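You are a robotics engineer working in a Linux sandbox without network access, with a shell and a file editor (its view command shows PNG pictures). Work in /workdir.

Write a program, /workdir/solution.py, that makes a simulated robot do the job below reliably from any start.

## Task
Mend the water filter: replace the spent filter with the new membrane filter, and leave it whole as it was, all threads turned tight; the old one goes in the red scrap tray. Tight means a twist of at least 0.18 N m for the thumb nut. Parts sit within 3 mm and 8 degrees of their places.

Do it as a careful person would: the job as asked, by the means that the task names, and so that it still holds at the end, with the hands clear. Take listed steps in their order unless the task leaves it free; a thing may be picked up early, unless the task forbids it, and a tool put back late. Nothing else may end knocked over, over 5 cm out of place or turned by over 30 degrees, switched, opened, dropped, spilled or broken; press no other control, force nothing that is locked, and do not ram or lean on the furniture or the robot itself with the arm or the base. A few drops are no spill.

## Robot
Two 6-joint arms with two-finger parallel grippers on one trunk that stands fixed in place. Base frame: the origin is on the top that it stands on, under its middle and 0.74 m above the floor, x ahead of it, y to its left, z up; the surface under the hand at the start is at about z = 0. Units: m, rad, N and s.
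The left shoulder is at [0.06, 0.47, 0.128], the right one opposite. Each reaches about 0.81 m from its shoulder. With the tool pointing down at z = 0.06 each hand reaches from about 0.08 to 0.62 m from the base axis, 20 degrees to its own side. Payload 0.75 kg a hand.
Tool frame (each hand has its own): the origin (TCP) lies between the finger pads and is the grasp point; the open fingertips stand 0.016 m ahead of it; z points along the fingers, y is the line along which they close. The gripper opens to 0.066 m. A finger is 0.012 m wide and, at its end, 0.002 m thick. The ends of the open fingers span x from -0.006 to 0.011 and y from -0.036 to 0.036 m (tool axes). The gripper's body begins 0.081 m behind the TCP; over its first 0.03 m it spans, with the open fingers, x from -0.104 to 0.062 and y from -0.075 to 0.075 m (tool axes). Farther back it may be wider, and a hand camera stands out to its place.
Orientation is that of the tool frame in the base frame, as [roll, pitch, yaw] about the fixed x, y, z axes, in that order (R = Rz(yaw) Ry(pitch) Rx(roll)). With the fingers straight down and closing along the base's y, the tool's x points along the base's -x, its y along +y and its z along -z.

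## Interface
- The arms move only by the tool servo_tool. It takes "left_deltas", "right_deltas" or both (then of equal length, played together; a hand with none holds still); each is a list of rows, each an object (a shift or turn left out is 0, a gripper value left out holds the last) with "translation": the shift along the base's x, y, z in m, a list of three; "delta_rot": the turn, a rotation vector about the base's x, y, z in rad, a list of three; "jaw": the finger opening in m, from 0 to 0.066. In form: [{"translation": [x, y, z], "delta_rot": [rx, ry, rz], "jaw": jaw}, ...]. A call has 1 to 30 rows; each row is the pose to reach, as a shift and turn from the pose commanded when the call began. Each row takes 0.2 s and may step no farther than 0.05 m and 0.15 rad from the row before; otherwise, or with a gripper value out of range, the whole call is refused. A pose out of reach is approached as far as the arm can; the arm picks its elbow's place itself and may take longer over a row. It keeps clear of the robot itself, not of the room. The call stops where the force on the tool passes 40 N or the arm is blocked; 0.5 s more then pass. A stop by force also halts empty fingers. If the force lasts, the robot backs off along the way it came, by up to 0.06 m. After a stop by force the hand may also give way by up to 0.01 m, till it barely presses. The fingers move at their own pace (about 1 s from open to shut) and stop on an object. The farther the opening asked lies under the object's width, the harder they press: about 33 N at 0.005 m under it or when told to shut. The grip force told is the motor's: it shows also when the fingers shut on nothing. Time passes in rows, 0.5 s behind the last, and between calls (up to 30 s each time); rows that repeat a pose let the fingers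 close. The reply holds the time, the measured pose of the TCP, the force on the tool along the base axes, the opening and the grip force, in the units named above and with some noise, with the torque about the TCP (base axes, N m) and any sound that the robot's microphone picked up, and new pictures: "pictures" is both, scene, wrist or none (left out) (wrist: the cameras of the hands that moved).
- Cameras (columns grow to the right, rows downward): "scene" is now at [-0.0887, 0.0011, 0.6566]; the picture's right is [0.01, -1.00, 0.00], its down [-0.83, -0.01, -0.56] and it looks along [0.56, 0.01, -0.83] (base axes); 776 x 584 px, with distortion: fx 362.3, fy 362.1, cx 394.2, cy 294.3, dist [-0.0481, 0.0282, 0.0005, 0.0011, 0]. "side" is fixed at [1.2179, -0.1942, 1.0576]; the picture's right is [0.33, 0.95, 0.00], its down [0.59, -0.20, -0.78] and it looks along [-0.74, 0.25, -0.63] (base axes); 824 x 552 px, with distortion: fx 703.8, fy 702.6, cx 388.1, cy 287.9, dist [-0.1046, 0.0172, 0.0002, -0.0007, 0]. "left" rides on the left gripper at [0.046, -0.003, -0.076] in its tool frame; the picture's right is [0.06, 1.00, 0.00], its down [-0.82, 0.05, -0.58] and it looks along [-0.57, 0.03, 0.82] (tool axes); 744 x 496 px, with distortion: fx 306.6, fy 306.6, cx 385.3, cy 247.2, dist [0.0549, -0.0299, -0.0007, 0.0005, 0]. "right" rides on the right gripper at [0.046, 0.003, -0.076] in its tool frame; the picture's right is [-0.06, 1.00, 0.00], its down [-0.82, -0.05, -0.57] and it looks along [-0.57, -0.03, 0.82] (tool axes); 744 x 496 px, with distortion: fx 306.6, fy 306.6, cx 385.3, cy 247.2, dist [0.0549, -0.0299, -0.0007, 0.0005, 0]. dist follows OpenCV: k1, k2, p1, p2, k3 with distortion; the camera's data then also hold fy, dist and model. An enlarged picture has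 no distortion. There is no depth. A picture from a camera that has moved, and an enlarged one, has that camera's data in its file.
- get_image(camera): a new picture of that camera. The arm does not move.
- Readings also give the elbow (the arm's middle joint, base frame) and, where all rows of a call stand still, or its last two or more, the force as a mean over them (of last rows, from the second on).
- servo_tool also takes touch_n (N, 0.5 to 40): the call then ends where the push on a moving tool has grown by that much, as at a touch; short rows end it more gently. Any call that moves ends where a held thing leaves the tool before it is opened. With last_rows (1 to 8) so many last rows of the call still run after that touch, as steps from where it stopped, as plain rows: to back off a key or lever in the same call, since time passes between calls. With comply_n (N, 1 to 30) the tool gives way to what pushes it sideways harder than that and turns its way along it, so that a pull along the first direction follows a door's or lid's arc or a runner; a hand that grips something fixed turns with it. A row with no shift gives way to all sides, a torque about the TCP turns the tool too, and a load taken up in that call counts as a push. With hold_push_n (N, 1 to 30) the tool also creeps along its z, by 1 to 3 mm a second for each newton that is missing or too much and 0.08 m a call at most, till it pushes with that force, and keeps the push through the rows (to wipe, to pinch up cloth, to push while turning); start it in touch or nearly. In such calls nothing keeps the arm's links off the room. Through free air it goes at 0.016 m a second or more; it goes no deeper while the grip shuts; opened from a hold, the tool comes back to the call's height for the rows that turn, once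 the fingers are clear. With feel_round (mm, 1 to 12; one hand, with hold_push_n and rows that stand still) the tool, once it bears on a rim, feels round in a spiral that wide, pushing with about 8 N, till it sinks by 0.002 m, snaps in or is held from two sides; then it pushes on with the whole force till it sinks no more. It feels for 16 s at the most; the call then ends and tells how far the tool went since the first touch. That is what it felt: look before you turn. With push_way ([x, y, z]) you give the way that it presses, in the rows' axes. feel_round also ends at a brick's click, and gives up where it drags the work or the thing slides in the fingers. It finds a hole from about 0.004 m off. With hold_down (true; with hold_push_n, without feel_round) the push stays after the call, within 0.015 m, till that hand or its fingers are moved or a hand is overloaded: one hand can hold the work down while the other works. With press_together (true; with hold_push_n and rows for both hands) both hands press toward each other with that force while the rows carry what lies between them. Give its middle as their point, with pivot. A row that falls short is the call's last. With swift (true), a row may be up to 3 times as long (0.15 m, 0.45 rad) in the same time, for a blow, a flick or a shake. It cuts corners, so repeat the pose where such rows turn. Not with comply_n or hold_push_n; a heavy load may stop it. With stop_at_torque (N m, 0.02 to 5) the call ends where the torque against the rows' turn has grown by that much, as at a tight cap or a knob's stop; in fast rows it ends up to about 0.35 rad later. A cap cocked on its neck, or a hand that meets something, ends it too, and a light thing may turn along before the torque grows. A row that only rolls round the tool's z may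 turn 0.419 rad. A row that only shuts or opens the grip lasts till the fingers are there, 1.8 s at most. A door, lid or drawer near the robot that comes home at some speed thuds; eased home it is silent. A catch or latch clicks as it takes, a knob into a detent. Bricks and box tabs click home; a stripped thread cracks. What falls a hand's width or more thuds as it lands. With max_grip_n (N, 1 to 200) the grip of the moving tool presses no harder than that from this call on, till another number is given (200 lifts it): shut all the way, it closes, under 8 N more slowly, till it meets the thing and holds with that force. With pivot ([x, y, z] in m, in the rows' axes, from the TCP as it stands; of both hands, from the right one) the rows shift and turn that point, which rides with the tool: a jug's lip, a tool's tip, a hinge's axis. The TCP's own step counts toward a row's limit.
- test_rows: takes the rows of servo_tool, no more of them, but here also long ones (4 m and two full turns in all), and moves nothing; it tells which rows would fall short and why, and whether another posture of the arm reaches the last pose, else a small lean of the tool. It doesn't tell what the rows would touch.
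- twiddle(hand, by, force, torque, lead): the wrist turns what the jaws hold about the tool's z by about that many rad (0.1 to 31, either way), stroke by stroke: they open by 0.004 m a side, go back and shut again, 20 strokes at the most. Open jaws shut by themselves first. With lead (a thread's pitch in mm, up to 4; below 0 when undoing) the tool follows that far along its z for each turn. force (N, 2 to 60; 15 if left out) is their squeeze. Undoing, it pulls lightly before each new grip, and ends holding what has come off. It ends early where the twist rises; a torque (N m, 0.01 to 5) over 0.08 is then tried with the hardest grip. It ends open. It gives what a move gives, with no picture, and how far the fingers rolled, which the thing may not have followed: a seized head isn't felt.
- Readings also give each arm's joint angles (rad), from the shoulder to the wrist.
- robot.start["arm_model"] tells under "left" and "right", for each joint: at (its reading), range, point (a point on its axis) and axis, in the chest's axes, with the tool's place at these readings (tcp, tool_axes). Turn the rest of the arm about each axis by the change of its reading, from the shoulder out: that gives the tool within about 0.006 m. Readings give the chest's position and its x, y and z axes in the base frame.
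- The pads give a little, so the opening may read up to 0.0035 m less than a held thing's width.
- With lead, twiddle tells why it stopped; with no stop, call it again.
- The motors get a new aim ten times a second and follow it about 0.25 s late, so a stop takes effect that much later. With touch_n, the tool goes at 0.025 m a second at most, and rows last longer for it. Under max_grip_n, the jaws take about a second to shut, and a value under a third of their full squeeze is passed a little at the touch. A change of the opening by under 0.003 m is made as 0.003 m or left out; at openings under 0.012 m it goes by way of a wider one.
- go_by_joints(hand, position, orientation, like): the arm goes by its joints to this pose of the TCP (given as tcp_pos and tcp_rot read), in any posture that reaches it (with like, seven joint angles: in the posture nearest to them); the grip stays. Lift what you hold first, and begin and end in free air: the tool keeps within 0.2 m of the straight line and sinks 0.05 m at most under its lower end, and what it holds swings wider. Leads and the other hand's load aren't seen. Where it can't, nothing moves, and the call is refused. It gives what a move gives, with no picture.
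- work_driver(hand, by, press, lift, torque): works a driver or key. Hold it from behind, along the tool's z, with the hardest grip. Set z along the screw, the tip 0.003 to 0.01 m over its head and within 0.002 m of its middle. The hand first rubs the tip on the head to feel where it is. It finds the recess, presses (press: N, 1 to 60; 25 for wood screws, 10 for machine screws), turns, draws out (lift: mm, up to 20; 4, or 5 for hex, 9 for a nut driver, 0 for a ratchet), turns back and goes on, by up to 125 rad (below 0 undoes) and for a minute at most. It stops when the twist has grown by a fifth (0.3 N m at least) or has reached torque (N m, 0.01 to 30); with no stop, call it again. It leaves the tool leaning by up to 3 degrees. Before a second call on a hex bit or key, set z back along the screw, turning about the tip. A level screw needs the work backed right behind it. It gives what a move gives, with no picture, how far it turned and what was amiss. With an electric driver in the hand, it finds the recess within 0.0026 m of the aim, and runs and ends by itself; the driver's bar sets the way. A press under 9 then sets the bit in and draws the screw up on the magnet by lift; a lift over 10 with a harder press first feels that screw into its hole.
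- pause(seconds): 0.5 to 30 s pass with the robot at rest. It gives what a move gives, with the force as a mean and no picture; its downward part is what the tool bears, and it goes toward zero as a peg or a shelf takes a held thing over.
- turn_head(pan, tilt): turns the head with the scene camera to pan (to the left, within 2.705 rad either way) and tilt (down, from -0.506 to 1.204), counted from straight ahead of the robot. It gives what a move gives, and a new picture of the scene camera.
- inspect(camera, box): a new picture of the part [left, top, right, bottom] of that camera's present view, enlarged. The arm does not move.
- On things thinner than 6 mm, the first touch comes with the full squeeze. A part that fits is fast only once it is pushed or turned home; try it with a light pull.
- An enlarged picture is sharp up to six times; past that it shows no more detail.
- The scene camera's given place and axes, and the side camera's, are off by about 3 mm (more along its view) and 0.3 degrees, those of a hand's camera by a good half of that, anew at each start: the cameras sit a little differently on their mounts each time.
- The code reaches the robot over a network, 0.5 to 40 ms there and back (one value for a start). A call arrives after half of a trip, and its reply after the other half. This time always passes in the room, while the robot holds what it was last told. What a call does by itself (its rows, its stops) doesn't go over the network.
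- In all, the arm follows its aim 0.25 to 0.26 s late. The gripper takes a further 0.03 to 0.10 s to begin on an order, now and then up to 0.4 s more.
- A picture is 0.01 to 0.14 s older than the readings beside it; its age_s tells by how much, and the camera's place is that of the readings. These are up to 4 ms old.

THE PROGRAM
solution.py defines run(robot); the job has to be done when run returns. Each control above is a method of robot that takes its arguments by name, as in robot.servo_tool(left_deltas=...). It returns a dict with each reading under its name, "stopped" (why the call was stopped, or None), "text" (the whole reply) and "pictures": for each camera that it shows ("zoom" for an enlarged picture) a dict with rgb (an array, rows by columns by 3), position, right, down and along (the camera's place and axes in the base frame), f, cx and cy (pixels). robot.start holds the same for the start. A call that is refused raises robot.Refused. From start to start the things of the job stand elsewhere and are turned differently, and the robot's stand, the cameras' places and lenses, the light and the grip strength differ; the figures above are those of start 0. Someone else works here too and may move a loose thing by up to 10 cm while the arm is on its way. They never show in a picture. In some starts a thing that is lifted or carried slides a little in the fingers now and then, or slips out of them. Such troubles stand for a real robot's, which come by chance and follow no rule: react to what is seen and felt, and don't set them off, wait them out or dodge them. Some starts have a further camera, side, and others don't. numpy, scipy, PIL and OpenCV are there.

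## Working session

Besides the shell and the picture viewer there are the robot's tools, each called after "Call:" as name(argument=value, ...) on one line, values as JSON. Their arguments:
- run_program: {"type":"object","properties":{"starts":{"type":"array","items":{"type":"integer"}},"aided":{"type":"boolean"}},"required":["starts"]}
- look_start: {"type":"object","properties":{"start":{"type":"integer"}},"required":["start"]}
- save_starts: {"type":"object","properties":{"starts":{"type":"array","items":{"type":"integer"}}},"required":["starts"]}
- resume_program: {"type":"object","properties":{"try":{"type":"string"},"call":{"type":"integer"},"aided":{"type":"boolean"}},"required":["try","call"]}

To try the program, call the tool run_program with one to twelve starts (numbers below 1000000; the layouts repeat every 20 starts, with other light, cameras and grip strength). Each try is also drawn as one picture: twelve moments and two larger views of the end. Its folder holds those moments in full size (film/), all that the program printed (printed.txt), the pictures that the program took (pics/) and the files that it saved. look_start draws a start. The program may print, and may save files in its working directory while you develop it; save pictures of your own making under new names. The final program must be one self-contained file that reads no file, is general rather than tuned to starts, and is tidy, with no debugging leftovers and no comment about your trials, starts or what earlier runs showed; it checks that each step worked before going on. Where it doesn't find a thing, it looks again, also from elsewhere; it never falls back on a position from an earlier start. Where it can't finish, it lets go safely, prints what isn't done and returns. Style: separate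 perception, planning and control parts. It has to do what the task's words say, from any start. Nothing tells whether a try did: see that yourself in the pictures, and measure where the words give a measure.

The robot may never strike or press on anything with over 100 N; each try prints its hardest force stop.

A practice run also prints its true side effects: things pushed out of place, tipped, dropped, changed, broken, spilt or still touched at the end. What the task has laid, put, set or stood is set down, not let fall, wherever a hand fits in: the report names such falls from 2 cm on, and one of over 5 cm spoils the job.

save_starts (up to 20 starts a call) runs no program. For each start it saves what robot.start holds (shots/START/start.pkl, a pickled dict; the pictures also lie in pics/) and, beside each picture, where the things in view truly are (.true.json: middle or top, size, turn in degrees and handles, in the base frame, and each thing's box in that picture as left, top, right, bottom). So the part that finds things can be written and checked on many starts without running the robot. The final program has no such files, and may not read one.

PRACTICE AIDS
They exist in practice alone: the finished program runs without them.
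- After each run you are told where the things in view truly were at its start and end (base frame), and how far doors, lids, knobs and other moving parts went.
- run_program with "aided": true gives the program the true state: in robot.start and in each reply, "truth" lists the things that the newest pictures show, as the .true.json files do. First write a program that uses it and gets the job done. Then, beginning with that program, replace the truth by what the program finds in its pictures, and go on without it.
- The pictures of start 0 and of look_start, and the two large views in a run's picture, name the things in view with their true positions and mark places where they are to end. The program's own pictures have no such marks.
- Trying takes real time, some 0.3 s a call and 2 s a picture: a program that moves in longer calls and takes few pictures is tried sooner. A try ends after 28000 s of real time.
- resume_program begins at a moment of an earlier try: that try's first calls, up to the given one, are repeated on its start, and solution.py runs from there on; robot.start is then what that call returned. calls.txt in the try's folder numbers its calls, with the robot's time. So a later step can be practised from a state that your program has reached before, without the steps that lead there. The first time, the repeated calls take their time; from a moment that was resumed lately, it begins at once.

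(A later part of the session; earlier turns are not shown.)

```bash
cd /workdir; cat src/e_arm.py src/f_plan.py
```

```text
# ======================================================================================
# Control: the soft arms. Their readings are corrected by what the hand cameras show
# ======================================================================================

JOINTS = [0, 1, 3, 4, 5, 6]
BASE, SHOULDER, ELBOW, FOREARM, WRIST, ROLL = range(6)
STIFFNESS = np.array([45.0, 125.0, 225.0, 10.0, 37.0, 10.0])
LEAST_ELBOW, LEAST_WRIST, ROLL_RANGE = 0.3, 0.35, 2.9
WIDE_OPEN, ROW_TIME, MOST_ROWS = 0.066, 0.2, 30


class Trouble(Exception):
    """A step that did not work."""


class Chain:
    """The joints of one arm, with what is wrong in them: joint zeros, link lengths and a local rest."""

    SPREAD = np.r_[[3 * DEG] * 6, [5 * MM] * 3, [1.5 * MM] * 9, [0.7 * MM] * 3, [0.15 * DEG] * 3]
    LOCAL = slice(18, 24)

    def __init__(self, model, chest, sign):
        self.sign = sign
        self.zero = np.array(model["at"])[JOINTS]
        self.limits = np.array(model["range"])[JOINTS]
        self.points = apply(chest, np.array(model["point"])[JOINTS])
        self.axes = unit(np.array(model["axis"])[JOINTS]) @ chest[:3, :3].T
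        self.tool = chest @ pose(model["tcp"], Rotation.from_matrix(np.array(model["tool_axes"]).T).as_matrix())
        self.errors = np.zeros(len(self.SPREAD))
        self.cover = np.diag(self.SPREAD ** 2)

    def forward(self, joints, true=True):
        """The tool's pose, and how it changes with each error (the first six: with each joint)."""
        errors = self.errors if true else np.zeros_like(self.errors)
        rotation, shift = np.eye(3), errors[6:9].copy()
        points, axes, links = [], [], [rotation]
        for number, angle in enumerate(joints + errors[:6] - self.zero):
            points.append(rotation @ self.points[number] + shift)
            axes.append(rotation @ self.axes[number])
            rotation = rotation @ turn(self.axes[number] * angle)
            shift = points[-1] - rotation @ self.points[number]
            if number in (1, 2, 5):
                shift = shift + rotation @ errors[6 + 3 * len(links):9 + 3 * len(links)]
                links.append(rotation)
        tool = pose(shift, rotation) @ self.tool
        axes = np.array(axes)
        slopes = np.hstack([np.vstack([np.cross(axes, tool[:3, 3] - points).T, axes.T]),
                            np.vstack([np.hstack(links), np.zeros((3, 12))]), np.eye(6)])
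        return nudged(tool, errors[self.LOCAL]), slopes

    def solve(self, goal, joints, true=True):
        """The joint angles near the given ones that put the tool at the goal, or None."""
        for _ in range(25):
            tool, slopes = self.forward(joints, true)
            miss, slopes = difference(goal, tool), slopes[:, :6]
            if norm(miss) < 2e-6:
                return joints
            step = np.linalg.solve(slopes.T @ slopes + 1e-6 * np.eye(6), slopes.T @ miss)
            joints = joints + step * min(1.0, 0.35 / np.abs(step).max())
        return None

    def posture(self, goal, near=None):
        """Comfortable joint angles for a goal, or None."""
        if near is None:
            azimuth = np.arctan2(*(goal[:3, 3] - self.points[BASE])[1::-1])
            near = np.array([-self.sign * azimuth, 0.3, 1.1, 0, 1.5, self.sign * wrapped(heading_of(goal) - azimuth)])
        joints = self.solve(goal, near)
        if joints is None or joints[ELBOW] < LEAST_ELBOW or joints[WRIST] < LEAST_WRIST:
            return None
        return joints if np.all(np.abs(joints - self.limits.mean(axis=1)) < np.ptp(self.limits, axis=1) / 2 - 0.05) else None

    def line(self, start, joints, goal, count):
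        """Poses and joint angles along a straight line, eased in and out; None if out of reach."""
        last = self.posture(goal, joints if norm(difference(goal, start)[3:]) < 0.5 else None)
        last = self.posture(goal) if last is None else last
        if last is None:
            return None
        spin = self.sign * (last[ROLL] - joints[ROLL] - last[BASE] + joints[BASE])
        spin += wrapped(yaw_of(goal[:3, :3] @ start[:3, :3].T) - spin)
        tip = turn_vector(turn(-EZ * spin) @ goal[:3, :3] @ start[:3, :3].T)
        path = []
        for share in np.sin(np.linspace(0, np.pi / 2, count + 1)[1:]) ** 2:
            tool = pose(start[:3, 3] + share * (goal - start)[:3, 3],
                        turn(EZ * spin * share) @ turn(tip * share) @ start[:3, :3])
            found = self.solve(tool, path[-1][1] if path else joints)
            if found is None or np.any((found < self.limits[:, 0]) | (found > self.limits[:, 1])):
                return None
            path.append((tool, found))
        return path

    def travel(self, joints_moved):
        """The local rest is forgotten as the arm leaves the place where it was seen."""
        keep = np.ones(len(self.errors))
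        keep[self.LOCAL] = np.exp(-0.03 - 1.5 * norm(joints_moved[:5]) - 0.4 * abs(joints_moved[5]))
        self.errors = self.errors * keep
        self.cover = self.cover * np.outer(keep, keep) + np.diag((1 - keep ** 2) * self.SPREAD ** 2)

    def doubt(self, joints):
        """How far the tool may be from where it is believed: metres and radians."""
        slopes = self.forward(joints)[1]
        variance = np.diag(slopes @ self.cover @ slopes.T)
        return np.sqrt(variance[:3].max()), np.sqrt(variance[3:].max())

    def learn(self, joints, seen, cover):
        """Takes in that the tool was seen at this pose (an iterated Kalman step)."""
        before = self.errors
        for _ in range(3):
            tool, slopes = self.forward(joints)
            gain = self.cover @ slopes.T @ np.linalg.inv(slopes @ self.cover @ slopes.T + cover)
            self.errors = before + gain @ (difference(seen, tool) + slopes @ (self.errors - before))
        self.cover = self.cover - gain @ slopes @ self.cover
        self.cover = (self.cover + self.cover.T) / 2


class Lag:
    """How far the joints stay behind their aims: by a sag under load, and by friction against their way."""

    SAG = np.array([0, 0.049, 0.018, 0, 0, 0])
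    FRICTION = np.array([2.5, 18.5, 5.5, 1.5, 3.3, 3.0]) * 1e-3
    SCATTER = np.array([1.5, 2.0, 3.0, 2.2, 2.3, 2.4]) * 1e-3
    DRIFT = np.array([0.1, 1.0, 0.5, 0.5, 0.5, 0.2]) * 1e-3

    def __init__(self):
        self.bias, self.friction = np.zeros(6), self.FRICTION.copy()
        self.cover = np.array([np.diag([4 * drift, 0.25 * friction]) ** 2
                               for drift, friction in zip(self.DRIFT, self.FRICTION)])

    @staticmethod
    def loaded(slopes):
        """The shoulder's friction grows with its lever."""
        return np.r_[1, 0.11 + abs(slopes[2, SHOULDER]) / 0.47, 1, 1, 1, 1]

    def expected(self, slopes, way):
        return self.SAG * slopes[2, :6] + self.bias + self.friction * self.loaded(slopes) * way

    def new_load(self):
        self.cover[:, 0, 0] += (5 * self.DRIFT) ** 2

    def learn(self, slopes, way, surprise):
        """Takes in by how much the joints that moved stayed further behind than expected."""
        for joint in np.flatnonzero((way != 0) & (np.abs(surprise) < 0.03)):
            cover = self.cover[joint] + np.diag([self.DRIFT[joint], 0.03 * self.FRICTION[joint]]) ** 2
            row = np.array([1, (way * self.loaded(slopes))[joint]])
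            gain = cover @ row / (row @ cover @ row + self.SCATTER[joint] ** 2)
            self.bias[joint] += gain[0] * surprise[joint]
            self.friction[joint] = max(self.friction[joint] + gain[1] * surprise[joint], 0)
            self.cover[joint] = cover - np.outer(gain, row @ cover)


class Arm:
    """Moves one hand. Poses are true ones; the joints' lag and wanted forces are fed forward."""

    def __init__(self, robot, side):
        self.robot, self.side = robot, side
        self.sign = 1 if side == "left" else -1
        chest = pose(robot.start["chest position"], np.array(robot.start["chest axes"]).T)
        self.chain = Chain(robot.start["arm_model"][side], chest, self.sign)
        self.lag = Lag()
        self.joints = np.array(robot.start[f"{side}_joint angles"])[JOINTS]
        self.read(robot.start)
        self.aim, self.anchored = self.joints.copy(), False
        self.told_mount = inverse(self.told(self.joints)) @ View(robot.start["pictures"][side]).told

    @property
    def pose(self):
        return self.chain.forward(self.joints)[0]

    def told(self, joints):
        return self.chain.forward(joints, true=False)[0]

    def read(self, reply):
        value = lambda name: np.array(reply[f"{self.side}_{name}"], float)
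        told = pose(value("tcp_pos"), Rotation.from_euler("xyz", value("tcp_rot")).as_matrix())
        joints = self.blend(told, value("joint angles")[JOINTS])
        self.chain.travel(joints - self.joints)
        self.joints = joints
        self.force, self.torque = value("force"), value("torque")
        self.width = float(value("grip_width"))
        self.heard = str(reply.get("heard") or "")

    def call(self, tool, aim, **arguments):
        """Runs a tool that leaves the motors at this aim, unless it is stopped on the way."""
        try:
            reply = tool(**arguments)
        except self.robot.Refused as refusal:
            raise Trouble(f"a move of the {self.side} arm was refused: {refusal}") from refusal
        self.read(reply)
        self.aim = aim
        if reply.get("stopped"):
            self.aim, self.anchored = self.aim_for(self.joints), False
            raise Trouble(f"the {self.side} arm was {reply['stopped']}")

    def blend(self, told, joints):
        """The joint angles that suit both the told pose and the coarser told angles."""
        tool, slopes = self.chain.forward(joints, true=False)
        weights = np.r_[1, 1, 1, 0.15, 0.15, 0.15]
        slopes = slopes[:, :6] * weights[:, None]
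        miss = difference(told, tool) * weights
        return joints + np.linalg.solve(slopes.T @ slopes + 0.05 ** 2 * np.eye(6), slopes.T @ miss)

    def picture(self):
        return View(self.robot.get_image(camera=self.side)["pictures"][self.side])

    def aim_for(self, joints, way=0.0):
        return joints + self.lag.expected(self.chain.forward(joints)[1], way)

    def anchor(self):
        """Gives the motors a known aim, from which all later rows count. The hand must be in free air."""
        aim = self.aim_for(self.joints)
        told = self.told(aim)
        self.call(self.robot.go_by_joints, aim, hand=self.side, position=told[:3, 3].tolist(),
                  orientation=Rotation.from_matrix(told[:3, :3]).as_euler("xyz").tolist(),
                  like=np.insert(aim, 2, 0).tolist())
        self.anchored = True

    def play(self, aims, jaw=None):
        """Sends joint aims to the motors as rows of tool poses, in steps that the rows allow."""
        steps = []
        for last, aim in zip([self.aim] + aims, aims):
            step = difference(self.told(aim), self.told(last))
            if np.abs(aim - last)[:ROLL].max() < 1e-9:
                count = abs(aim - last)[ROLL] / 0.41
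            else:
                count = max(norm(step[:3]) / 0.045, norm(step[3:]) / 0.135, abs(aim - last)[ROLL] / 0.2)
            count = max(int(np.ceil(count)), 1)
            steps += [last + (aim - last) * (k + 1) / count for k in range(count)]
        for batch in np.array_split(steps, -(-len(steps) // MOST_ROWS)):
            base = self.told(self.aim)
            rows = [difference(self.told(aim), base) for aim in batch]
            rows = [{"translation": row[:3].tolist(), "delta_rot": row[3:].tolist()} for row in rows]
            if jaw is not None:
                rows[0]["jaw"] = float(np.clip(jaw, 0, WIDE_OPEN))
            self.call(self.robot.servo_tool, batch[-1], **{f"{self.side}_deltas": rows})

    def follow(self, path, jaw=None, free=True, insist=0.0):
        """Runs through joint angles; each aim leads by the friction of the joints that move.
        A joint that has not yielded to its present lead keeps up to 'insist' more of it."""
        aims, reached, way = [], self.joints, np.zeros(6)
        for joints in path:
            moving = np.abs(joints - reached) > 6e-4
            way = np.where(moving, np.sign(joints - reached), way)
            reached = np.where(moving, joints, reached)
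            more = np.clip(way * (self.aim - self.aim_for(self.joints, way)), 0, insist) if insist else 0
            aims.append(self.aim_for(reached, way) + way * more)
        before = self.joints
        self.play(aims + aims[-1:], jaw)
        if free and self.anchored:
            slopes = self.chain.forward(self.joints)[1]
            surprise = self.aim - self.joints - self.lag.expected(slopes, way)
            self.lag.learn(slopes, way * (np.abs(self.joints - before) > 2e-3), surprise)

    def path_to(self, goal, speed, start=None):
        """Poses and joint angles, one for each row, along a straight line from (pose, joints) to the goal."""
        tool, joints = start or (self.pose, self.joints)
        last = self.chain.posture(goal)
        swing = max(norm(difference(goal, tool)[3:]), 0 if last is None else abs(last - joints)[ROLL])
        count = int(np.ceil(max(norm((goal - tool)[:3, 3]) / (speed * ROW_TIME), swing / 0.1, 1)))
        return self.chain.line(tool, joints, goal, count + (count > 1))

    def move(self, goal, speed=0.05, jaw=None, free=True):
        path = self.path_to(goal, speed)
        if path is None:
            raise Trouble(f"the {self.side} hand cannot reach {goal[:3, 3].round(3)}")
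        self.follow([joints for _, joints in path], jaw, free)

    def miss(self, goal, point, tolerance):
        """How far a point of the tool and its axes are from the goal, in tolerances, and the slopes of that."""
        tool, slopes = self.chain.forward(self.joints)
        slopes = slopes[:, :6].copy()
        slopes[:3] += np.cross(slopes[3:].T, tool[:3, :3] @ point).T
        return difference(goal @ pose(point), tool @ pose(point)) / tolerance, slopes / tolerance[:, None]

    def settle(self, goal, point, tolerance, tries=5):
        """Small corrections, by as few joints as will do, till a point of the tool is where the goal has it.
        Tells whether it already was."""
        for attempt in range(tries):
            miss, slopes = self.miss(goal, point, tolerance)
            if max(norm(miss[:2]), abs(miss[2]), norm(miss[3:5]), abs(miss[5])) < 1:
                return attempt == 0
            choices = []
            for used in itertools.product((0, 1), repeat=6):
                columns = slopes * used
                step = np.linalg.solve(columns.T @ columns + np.eye(6) / 0.05 ** 2, columns.T @ miss)
                scatter = np.sum((columns * Lag.SCATTER) ** 2)
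                choices.append((norm(miss - columns @ step) ** 2 + 0.5 * scatter + 1e3 * (not any(used)), step))
            self.follow([self.joints + min(choices, key=lambda choice: choice[0])[1]], insist=0.008 * (attempt > 0))
        return False

    def pushing(self, force):
        """The aim at which the tool pushes with this force. The shoulder drives and the other joints brace."""
        strain = self.chain.forward(self.joints)[1][:3, :6].T @ force / STIFFNESS
        return self.aim_for(self.joints, np.eye(6)[SHOULDER] * np.sign(strain)) + strain

    def push(self, force, rows=2):
        """Builds up a force. Where nothing resists, the tool moves on by about 2 mm for each newton."""
        start, aim = self.pushing(force * 1e-3), self.pushing(force)
        self.play([start + (aim - start) * (k + 1) / rows for k in range(rows)] + [aim])

    def push_drift(self):
        """How far the tool strays to the side for each metre that a push takes it down."""
        arc = self.chain.forward(self.joints)[1][:3, SHOULDER]
        return -arc / arc[2] * (1, 1, 0)

    def grip(self, width):
        """Takes the strain off the joints and moves the fingers."""
        rest = self.aim_for(self.joints)
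        if np.abs(rest - self.aim).max() > 2e-3:
            self.play([rest])
        self.play([self.aim], width)

    @property
    def winding(self):
        """The angle of the last joint; it grows as the tool turns clockwise, seen from above."""
        return -self.sign * self.joints[ROLL]

    def wind(self, winding, force=np.zeros(3), dwell=0):
        """Turns the last joint alone while the tool pushes with a force, and stays there for some rows."""
        start = self.pushing(force)
        self.play([start] + [np.r_[start[:ROLL], -self.sign * winding]] * (1 + dwell))

    def twist(self):
        """The clockwise torque on what the fingers hold, by the motor's torque and by the joint's lag."""
        lag = self.sign * (self.joints - self.aim)[ROLL] * STIFFNESS[ROLL]
        return (lag + self.torque[2]) / 2 - self.lag.friction[ROLL] * STIFFNESS[ROLL]


def pointing_down(heading):
    """A tool rotation with the fingers straight down. At heading 0 the hand's camera looks ahead."""
    return turn(EZ * heading) @ np.diag([-1.0, 1.0, -1.0])


def heading_of(tool):
    return float(np.arctan2(-tool[0, 1], tool[1, 1]))


# ======================================================================================
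# Planning: grips, free ways, and places to put parts down
# ======================================================================================

PAD = np.array([0.0025, 0.0, 0.009])
FINGER_ROOM = 0.016
HOVER = 0.045
TRAVEL_SPEED, TRAVEL_ROOM = 0.13, 0.015


def keep_outs(scene):
    """The robot's own mast and shoulders, and whatever stands beyond the board."""
    robot = [Round([(0.062, 0), (0.062, 0.04)], "hidden", pose((0.02, 0, 0)), False),
             Round([(0.04, 0), (0.04, 0.8)], "hidden", pose((0.015, 0, 0)), False)]
    robot += [Round([(0.10, 0), (0.10, 0.2)], "hidden", pose((0.06, 0.47 * sign, 0)), False) for sign in (-1, 1)]
    beyond = block(0.6, 1.6, 0, 0.28, "hidden", (MAT_SIZE[0] / 2 + 0.32, 0), False)
    return [Body("robot", robot), Body("beyond the board", [beyond], scene.board.place)]


def across(first, second, height):
    """The upright frame midway between two points, with its y along the line to the first."""
    middle, line = (first + second) / 2, first - second
    return upright((*middle[:2], height), np.arctan2(-line[0], line[1]))


def lift_of(part):
    """How far a part is lifted to be clear of its seat."""
    return max(HOVER, part.entry.height - part.seat[2, 3] + 0.025)


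class Groping:
    """Where to feel next for a seat that is not quite where it is seen; each miss rules some places out.
    A place is a shift along x and y, and the shift that a turn gives to the part's openings."""

    def __init__(self, entry):
        self.entry = entry
        spread = np.outer(np.linspace(0.3, 1.5, 400), [1, 1, 0.6 * (entry.span > 0)]) * MM
        self.places = np.random.default_rng(0).normal(size=spread.shape) * spread
        self.odds = np.ones(len(spread))
        self.scale = np.array([1, 1, entry.span])

    def enters(self, tried):
        x, y, spin = np.moveaxis(np.abs(tried[..., None, :] - self.places), -1, 0)
        return 1 / (1 + (np.hypot(x + spin, y) / self.entry.play) ** 4)

    def next_step(self):
        x, y, spin = self.places[np.argmax(self.enters(self.places) @ self.odds)]
        return np.array([x, y, 0, 0, 0, spin / (self.entry.span or 1)])

    def missed(self, step):
        self.odds *= 1 - 0.8 * self.enters(step[[0, 1, 5]] * self.scale)


class Planner:
    def __init__(self, scene, arm):
        self.scene, self.arm = scene, arm
        self.rack_points = scene.rack.skin()

    def load(self, opening, part=None, hold=None):
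        """What moves with the tool, as bodies in the tool's frame."""
        bodies = [Body("hand", gripper_solids() + finger_bulk(opening))]
        return bodies + ([Body(part.name, part.solids, hold)] if part else [])

    def clearance(self, tools, load, without=(), ground=True, also=()):
        """The least distance from the load to anything else, for each pose of the tool."""
        things = [part for part in self.scene.parts if part.state in (FITTED, LOOSE) and part not in without]
        things += also
        points = np.vstack([apply(self.scene.rack.place, self.rack_points)]
                           + [apply(part.place, part.points) for part in things])
        corners = np.vstack([apply(body.place, body.skin(0.04)) for body in load])
        walls = keep_outs(self.scene) + [self.scene.board] * ground
        least = []
        for tool in tools:
            near = apply(inverse(tool), points[norm(points - tool[:3, 3]) < 0.25])
            least.append(min([body.distance(near).min(initial=1.0) for body in load]
                             + [wall.distance(apply(tool, corners)).min() for wall in walls]))
        return np.array(least)

    def reaches(self, tool, lift):
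        return all(self.arm.chain.posture(raised(tool, height)) is not None for height in (lift, 0))

    def within_reach(self, tool):
        """The pose, drawn towards the shoulder as far as is needed to reach it."""
        inwards = unit((self.arm.chain.points[BASE] - tool[:3, 3]) * (1, 1, 0))
        nearer = (shifted(tool, inwards * distance) for distance in np.arange(0, 0.12, 0.015))
        return next((trial for trial in nearer if self.arm.chain.posture(trial) is not None), tool)

    def grip(self, part, places, heading):
        """The tool's pose in the part's frame that serves at all these places. It leans as little as
        it can, and at the last place its camera looks as nearly along the heading as it can."""
        turns = np.arange(0, 360, 15) if part.round else (90, 270)
        options = [(abs(lean) + 3 * (lean < 0) + 0.2 * abs(wrapped(yaw_of(places[-1]) + way * DEG - heading)) / DEG,
                    way * DEG, lean * DEG) for way in turns for lean in range(-40, 45, 5)]
        load = self.load(part.grasp.width + FINGER_ROOM)
        for _, way, lean in sorted(options):
            grip = pose(EZ * part.grasp.height, pointing_down(way) @ turn(-EY * lean)) @ pose(-PAD)
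            tools = [place @ grip for place in places]
            if all(self.reaches(tool, lift_of(part)) for tool in tools) and self.roomy(tools, load, part):
                return grip
        raise Trouble(f"the {self.arm.side} hand has no grip on the {part.name}")

    def roomy(self, tools, load, part):
        """Whether the gripper's body has room at these poses, and the fingers just above them."""
        body = [Body("gripper", gripper_solids())]
        return (self.clearance(tools, body).min() > 0.008
                and self.clearance([raised(tool, 0.008) for tool in tools], load, [part], False).min() > 0.002)

    def route(self, goal, load, without=()):
        """Joint angles that take the load to the goal: straight, over the top, or in front of the rack."""
        start = self.arm.pose
        room = min(TRAVEL_ROOM, 0.75 * self.clearance([start, goal], load, without).min())
        options = [[goal]]
        for rise in (-1.0, 0.0, 0.03, 0.06, 0.10, 0.15, 0.20):
            height = max(start[2, 3], goal[2, 3]) + rise
            high = [self.within_reach(raised(tool, max(height - tool[2, 3], 0))) for tool in (start, goal)]
            options += [[high[0], goal], [high[1], goal], high + [goal]]
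            for lane in self.scene.rack.place[0, 3] - np.array([0.072, 0.10, 0.13]):
                ahead = [shifted(tool, EX * min(lane - tool[0, 3], 0)) for tool in high]
                options += [[high[0], *ahead, high[1], goal], [high[0], ahead[0], high[1], goal],
                            [high[0], ahead[1], high[1], goal]]
        known = {}
        length = lambda stops: sum(0.03 * (step > MM) + step for step in
                                   norm(np.diff([tool[:3, 3] for tool in [start] + stops], axis=0)))
        for stops in sorted(options, key=length):
            path = [(start, self.arm.joints)]
            for stop in stops:
                if stop is not goal and norm(difference(stop, path[-1][0])) < MM:
                    continue
                key = (path[-1][0].round(5).tobytes(), stop.round(5).tobytes())
                if key not in known:
                    line = self.arm.path_to(stop, TRAVEL_SPEED, path[-1])
                    clear = line and self.clearance([tool for tool, _ in line], load, without).min() >= room
                    known[key] = line if clear else None
                if known[key] is None:
                    break
                path += known[key] + known[key][-1:] * (stop is not goal)
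            else:
                return [joints for _, joints in path[1:]]
        raise Trouble(f"the {self.arm.side} hand has no free way to {goal[:3, 3].round(3)}")

    def viewpoint(self, point, headings, load):
        """A free pose of the tool from which its camera looks down at a point, along one of these headings."""
        for height, back in ((0.06, 0.04), (0.06, 0.01), (0.12, 0.04), (0.20, 0.06)):
            for heading in headings:
                tool = pose(point + EZ * height, pointing_down(heading)) @ pose(EX * back)
                if self.arm.chain.posture(tool) is not None and self.clearance([tool], load)[0] > TRAVEL_ROOM:
                    return tool
        raise Trouble(f"the {self.arm.side} hand has no view of {point.round(3)}")

    def parking(self, part, grip, taken=()):
        """A free place for a part where this grip can set it down; 'taken' are things yet to be put down."""
        scene = self.scene
        liked = apply(scene.rack.place, part.lay_by)
        others = [scene.rack, scene.ring(), *taken, *scene.loose(), *keep_outs(scene)]
        outline = part.points[::max(len(part.points) // 60, 1)]
        options = []
        for x, y, spin in grid(np.arange(-0.24, 0.12, 0.01), np.arange(-0.45, 0.46, 0.01),
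                               [0] if part is scene.bar else [0, -np.pi / 2, np.pi / 2]):
            place = scene.board.place @ upright((x, y, 0), spin)
            margins = scene.mat_margin(apply(place, outline))
            if margins.min() > 0.006 or margins.max() < -0.025:
                place[2, 3] = MAT_TOP * (margins.min() > 0)
                hard_to_see = margins.min() < 0 and part.material != "black"
                options.append((norm(place[:2, 3] - liked[:2]) + 0.01 * abs(spin) + 0.4 * hard_to_see, len(options), place))
        load = self.load(part.grasp.width + FINGER_ROOM)
        for _, _, place in sorted(options):
            points, tool = apply(place, outline), place @ grip
            if (all(thing.distance(points).min() > 0.018 for thing in others) and self.reaches(tool, 2 * HOVER)
                    and self.clearance([tool], load, ground=False, also=taken)[0] > 0.014):
                return place
        raise Trouble(f"there is no room to put the {part.name} down")
```

```bash
cd /workdir; cat src/g_hand.py
```

```text
# ======================================================================================
# Control: a hand that sees. It looks, takes, carries, lines up, inserts and lets go
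# ======================================================================================

def tolerance(aside, height, tilt, spin):
    return np.array([aside * MM, aside * MM, height * MM, tilt * DEG, tilt * DEG, spin * DEG])


ROUGH, FINE = tolerance(2.0, 2.5, 1.5, 2.0), tolerance(0.8, 1.3, 1.0, 1.0)
SEEN_COVER = np.diag([0.05 * MM] * 3 + [0.03 * DEG] * 3) ** 2
ORIGIN = np.zeros(3)
GAP = 0.004
# Forces that are tried one after the other, in newtons
TOUCH, NUDGE, PULL = (3, 4.5), (3, 5, 8), (3, 5, 8, 12, 16)


class Hand:
    def __init__(self, robot, side, scene):
        self.side, self.scene = side, scene
        self.arm = Arm(robot, side)
        self.planner = Planner(scene, self.arm)
        self.mount = self.arm.told_mount
        self.held, self.hold = None, None
        self.view, self.fingers, self.outlines = None, None, []
        self.home = pose((0.24, 0.37 * self.arm.sign, 0.30), pointing_down(0))

    def calibrate(self):
        """Finds how the camera sits on the hand from its picture of the open fingers."""
        view = self.arm.picture()
        view.place = self.arm.told_mount.copy()
        fingers = Body("fingers", finger_solids(self.arm.width, traced=True))
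        freedom = Freedom([view], view.place, [2 * MM, 2 * MM, 3 * MM] + [0.2 * DEG] * 3)
        if agreement(fit([(view, [fingers])], [freedom], (16, 8, 4, 2)), [fingers])[0] > 0.5:
            self.mount = view.place
        self.locate(view)

    def look(self, *parts):
        """Takes a picture, and corrects the hand's place, the held part's and these parts' by it.
        Tells whether the surroundings were seen as expected."""
        return self.locate(self.arm.picture(), parts)

    def locate(self, view, parts=()):
        scene, chain = self.scene, self.arm.chain
        self.view, self.fingers = view, Body("fingers", finger_solids(self.arm.width))
        riders = [view, self.fingers] + [self.held] * (self.held is not None)
        bodies = scene.bodies() + [self.fingers]
        fixed = [body for body in bodies if body not in riders]
        before = [body.place for body in fixed]
        shift, spin = chain.doubt(self.arm.joints)
        for search in (1.0, 3.0):
            self.ride(self.arm.pose)
            if spin * search > 0.8 * DEG:
                coarse_turn(view, bodies, 3 * spin * search)
                self.ride(view.place @ inverse(self.mount))
            freedoms = [Freedom(riders, self.fingers.place, np.repeat([shift, spin], 3) * search),
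                        scene.rack_freedom(scene.rack_doubt * search)]
            freedoms += [self.freedom_of(part, part in parts) for part in scene.parts
                         if part.state == LOOSE or part is self.held or part in parts or part is scene.bar]
            self.outlines = fit([(view, bodies)], freedoms, (24, 12, 6, 3) if shift * search > 2 * MM else (12, 6, 3))
            share, count = agreement(self.outlines, fixed)
            if share > 0.5 and count > 50:
                chain.learn(self.arm.joints, self.fingers.place, SEEN_COVER)
                scene.rack_doubt = 0.5 * MM
                self.update_hold(bodies)
                return True
            for body, place in zip(fixed, before):
                body.place = place
        self.ride(self.arm.pose)
        free = [self.freedom_of(part, True) for part in scene.parts if part is self.held or part in parts]
        self.outlines = fit([(view, bodies)], free, (24, 12, 6, 3)) if free else []
        self.update_hold(bodies)
        return False

    def update_hold(self, bodies):
        """Notes where the held part was seen; if it was not, searches for how far it has slid."""
        part = self.held
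        if part and not self.sees(part):
            freedom = Freedom([part], self.fingers.place @ pose(PAD), [2 * MM, 0, 6 * MM, 0, 4 * DEG, 0])
            sweep(self.view, bodies, freedom, 40, [part])
            outlines = fit([(self.view, bodies)], [self.freedom_of(part, True)], (6, 3), [part])
            if agreement(outlines, [part])[0] < 0.5:
                part.place = self.fingers.place @ self.hold
        self.hold = part and inverse(self.fingers.place) @ part.place

    def ride(self, tool):
        """Puts all that moves with the hand where it is at this pose of the tool."""
        self.fingers.place, self.view.place = tool, tool @ self.mount
        if self.held:
            self.held.place = tool @ self.hold

    def freedom_of(self, part, wanted):
        if part is self.held:
            tool = self.fingers.place
            return Freedom([part], tool @ pose(PAD), [1.0 * MM, 0.5 * MM, 1.0 * MM, 1 * DEG, 2 * DEG, 1 * DEG])
        if part.state == LOOSE:
            doubt = 4 * MM if wanted else 0.5 * MM
            return level_freedom([part], part.centre, doubt, 0 if part.round else 12 * doubt)
        if part in self.scene.in_slots():
            return Freedom([part], part.place, [0.5 * MM, 0.5 * MM, 0, 0.2 * DEG, 0.2 * DEG, 0])
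        climb = 0.5 * MM * wanted
        return Freedom([part], part.place, [0.5 * MM, 0.5 * MM, climb, 0, 0, 0 if part.round else 0.2 * DEG])

    def sees(self, part):
        share, count = agreement(self.outlines, [part])
        return share > 0.4 and count >= 12

    def confirm(self, part):
        """Makes sure that the last picture, or else a new one, shows a part in its place."""
        if not self.sees(part):
            self.look(part)
        if not self.sees(part):
            part.state = LOST
            raise Trouble(f"the {part.name} is not seen in its place")

    def where(self):
        """The place of the held part."""
        self.held.place = self.arm.pose @ self.hold
        return self.held.place

    def height(self):
        return self.where()[2, 3]

    def load(self, jaw=None):
        return self.planner.load(max(self.arm.width, jaw or 0), self.held, self.hold)

    def go(self, goal, jaw=None):
        """Travels to a pose of the tool, clear of everything."""
        self.arm.follow(self.planner.route(goal, self.load(jaw)), jaw)
        self.check()

    def rest(self):
        if norm((self.home - self.arm.pose)[:3, 3]) > 0.03:
            self.go(self.home)

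    def look_at(self, point, headings, *parts):
        self.go(self.planner.viewpoint(point, headings, self.load()))
        self.look(*parts)

    def check(self):
        """Makes sure that the held part is still between the fingers."""
        part = self.held
        if self.has_lost():
            raise Trouble(f"the {part.name} is not in the fingers")

    def has_lost(self):
        part = self.held
        if part is None or abs(self.arm.width - part.grasp.width + 0.003) < 0.006:
            return False
        self.where()
        self.held, self.hold, part.state = None, None, LOST
        return True

    def steer(self, goal, point, within, *parts):
        """Looks and corrects till a point of the tool is where goal() has it; goal() uses the last look."""
        for _ in range(4):
            self.look(*parts)
            miss = np.abs(self.arm.miss(goal(), point, within)[0]).max()
            if miss > 8:
                self.arm.move(goal())
            else:
                self.arm.settle(goal(), point, within)
                self.check()
                if miss < 5:
                    return

    def surround(self, part, grip):
        """Brings the open fingers down on both sides of a part."""
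        goal = lambda height: raised(part.place @ grip, height)
        above = part.top - part.grasp.height + 0.011
        self.go(goal(HOVER), part.grasp.width + FINGER_ROOM)
        self.look(part)
        self.confirm(part)
        self.arm.move(goal(above), 0.08)
        self.steer(lambda: goal(above), PAD, ROUGH, part)
        self.confirm(part)
        self.arm.move(goal(0))
        self.arm.settle(goal(0), PAD, FINE)

    def close_on(self, part):
        self.arm.grip(0)
        self.arm.lag.new_load()
        hold = inverse(self.arm.pose) @ part.place
        self.held, self.hold = part, shifted(hold, -EY * apply(hold, EZ * part.grasp.height)[1])
        part.state = HELD
        self.check()

    def open(self, state):
        part = self.held
        self.where()
        self.arm.grip(part.grasp.width + FINGER_ROOM)
        self.arm.lag.new_load()
        self.held, self.hold, part.state = None, None, state

    def retreat(self):
        """Draws the hand up and away, as far as the arm reaches."""
        tool = self.arm.pose
        for goal in (raised(tool, HOVER), tool @ pose(-EZ * HOVER), raised(tool, HOVER / 2)):
            if self.arm.path_to(goal, 0.08):
                return self.arm.move(goal, 0.08)

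    def carry(self, place):
        self.go(place @ inverse(self.hold))

    def bring(self, place, speed=0.05, free=True):
        """Moves the held part straight to a place."""
        self.arm.move(place @ inverse(self.hold), speed, free=free)
        self.check()

    def line_up(self, place, within, *parts):
        """Brings the held part to where place() has it."""
        self.steer(lambda: place() @ inverse(self.hold), self.hold[:3, 3], within, *parts)

    def press(self, level, forces):
        """Pushes or pulls the held part towards a height, with the next force each time that it stalls.
        Tells whether it got there."""
        way = np.sign(level - self.height())
        for force in forces:
            for _ in range(10):
                before = self.height()
                self.arm.push(way * force * EZ)
                self.check()
                if way * (self.height() - level) > 0:
                    return True
                if way * (self.height() - before) < 0.2 * MM * force:
                    break
        return False

    def draw_out(self):
        """Lifts the held part straight out of its seat, or off the top that it stands on."""
        part, start = self.held, self.where()
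        self.scene.rack_doubt = 2 * MM
        stages = 3 if self.scene.engaged(part) else 1
        for rise in np.linspace(0, lift_of(part), stages + 1)[1:]:
            self.bring(raised(start, rise), 0.03 if stages > 1 else 0.05, free=False)
            level = start[2, 3] + rise - 0.006
            if self.height() < level and not self.press(level, PULL):
                raise Trouble(f"the {part.name} is stuck")
        self.look()

    def set_down(self, place, *parts):
        """Sets the held part on a flat top, at place(), lets go, and sees where it stands."""
        part = self.held
        self.carry(raised(place(), HOVER))
        self.look(*parts)
        for other in parts:
            self.confirm(other)
        self.bring(raised(place(), GAP))
        self.line_up(lambda: raised(place(), GAP), ROUGH)
        self.press(place()[2, 3] - 0.008, TOUCH)
        self.open(LOOSE)
        part.place = upright((*part.place[:2, 3], place()[2, 3]), yaw_of(part.place))
        self.retreat()
        self.look(part)

    def feel_in(self, place, *guides):
        """Lines the held part up over its seat, place(), and dabs it down till it begins to enter."""
        part, entry = self.held, self.held.entry
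        over = lambda gap: raised(place(), entry.height + gap - place()[2, 3])
        spin = entry.play / 2 / entry.span / DEG if entry.span else 1.5
        within = tolerance(entry.play / 2 / MM, 1.5, 0.5 if part is self.scene.bar else 0.8, spin)
        groping = Groping(entry)
        self.carry(over(0.025))
        if not self.look(*guides) and not self.look(*guides):
            raise Trouble("the rack is not seen in its place")
        for attempt in range(14):
            step = groping.next_step()
            goal = lambda: shifted(nudged(over(GAP), step), -GAP * self.arm.push_drift())
            self.bring(goal(), free=attempt == 0)
            self.line_up(goal, within, *guides)
            self.scene.rack_doubt = 1 * MM
            if self.press(entry.height - 0.004, TOUCH):
                return
            groping.missed(difference(self.where(), place()))
        raise Trouble(f"the {part.name} does not go in")

    def push_home(self, place, forces):
        """Lowers a part that has begun to enter to the height of its seat, and presses it on."""
        home = place[2, 3]
        seat = upright((*self.where()[:2, 3], home), yaw_of(self.where()))
        while self.height() > home + 0.006:
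            level = self.height() - 0.004
            self.bring(raised(seat, max(level - home - 0.005, 0.002)), free=False)
            if self.height() > level and not self.press(level, NUDGE):
                break
        self.press(home - 0.004, forces)
        self.look()
        if self.height() > home + 0.002:
            part = self.held
            self.draw_out()
            raise Trouble(f"the {part.name} does not go home")

    def back_off(self):
        """Gets free after a trouble: leaves a part that is in its seat there, and rises into free air."""
        if self.held:
            self.arm.grip(0)
            self.where()
            if not self.has_lost() and self.scene.engaged(self.held):
                self.open(FITTED)
        if self.held is None and self.arm.width < FINGER_ROOM:
            self.arm.grip(FINGER_ROOM)
        if self.arm.pose[2, 3] < self.home[2, 3] - HOVER:
            self.retreat()
        if not self.arm.anchored:
            self.arm.anchor()
```

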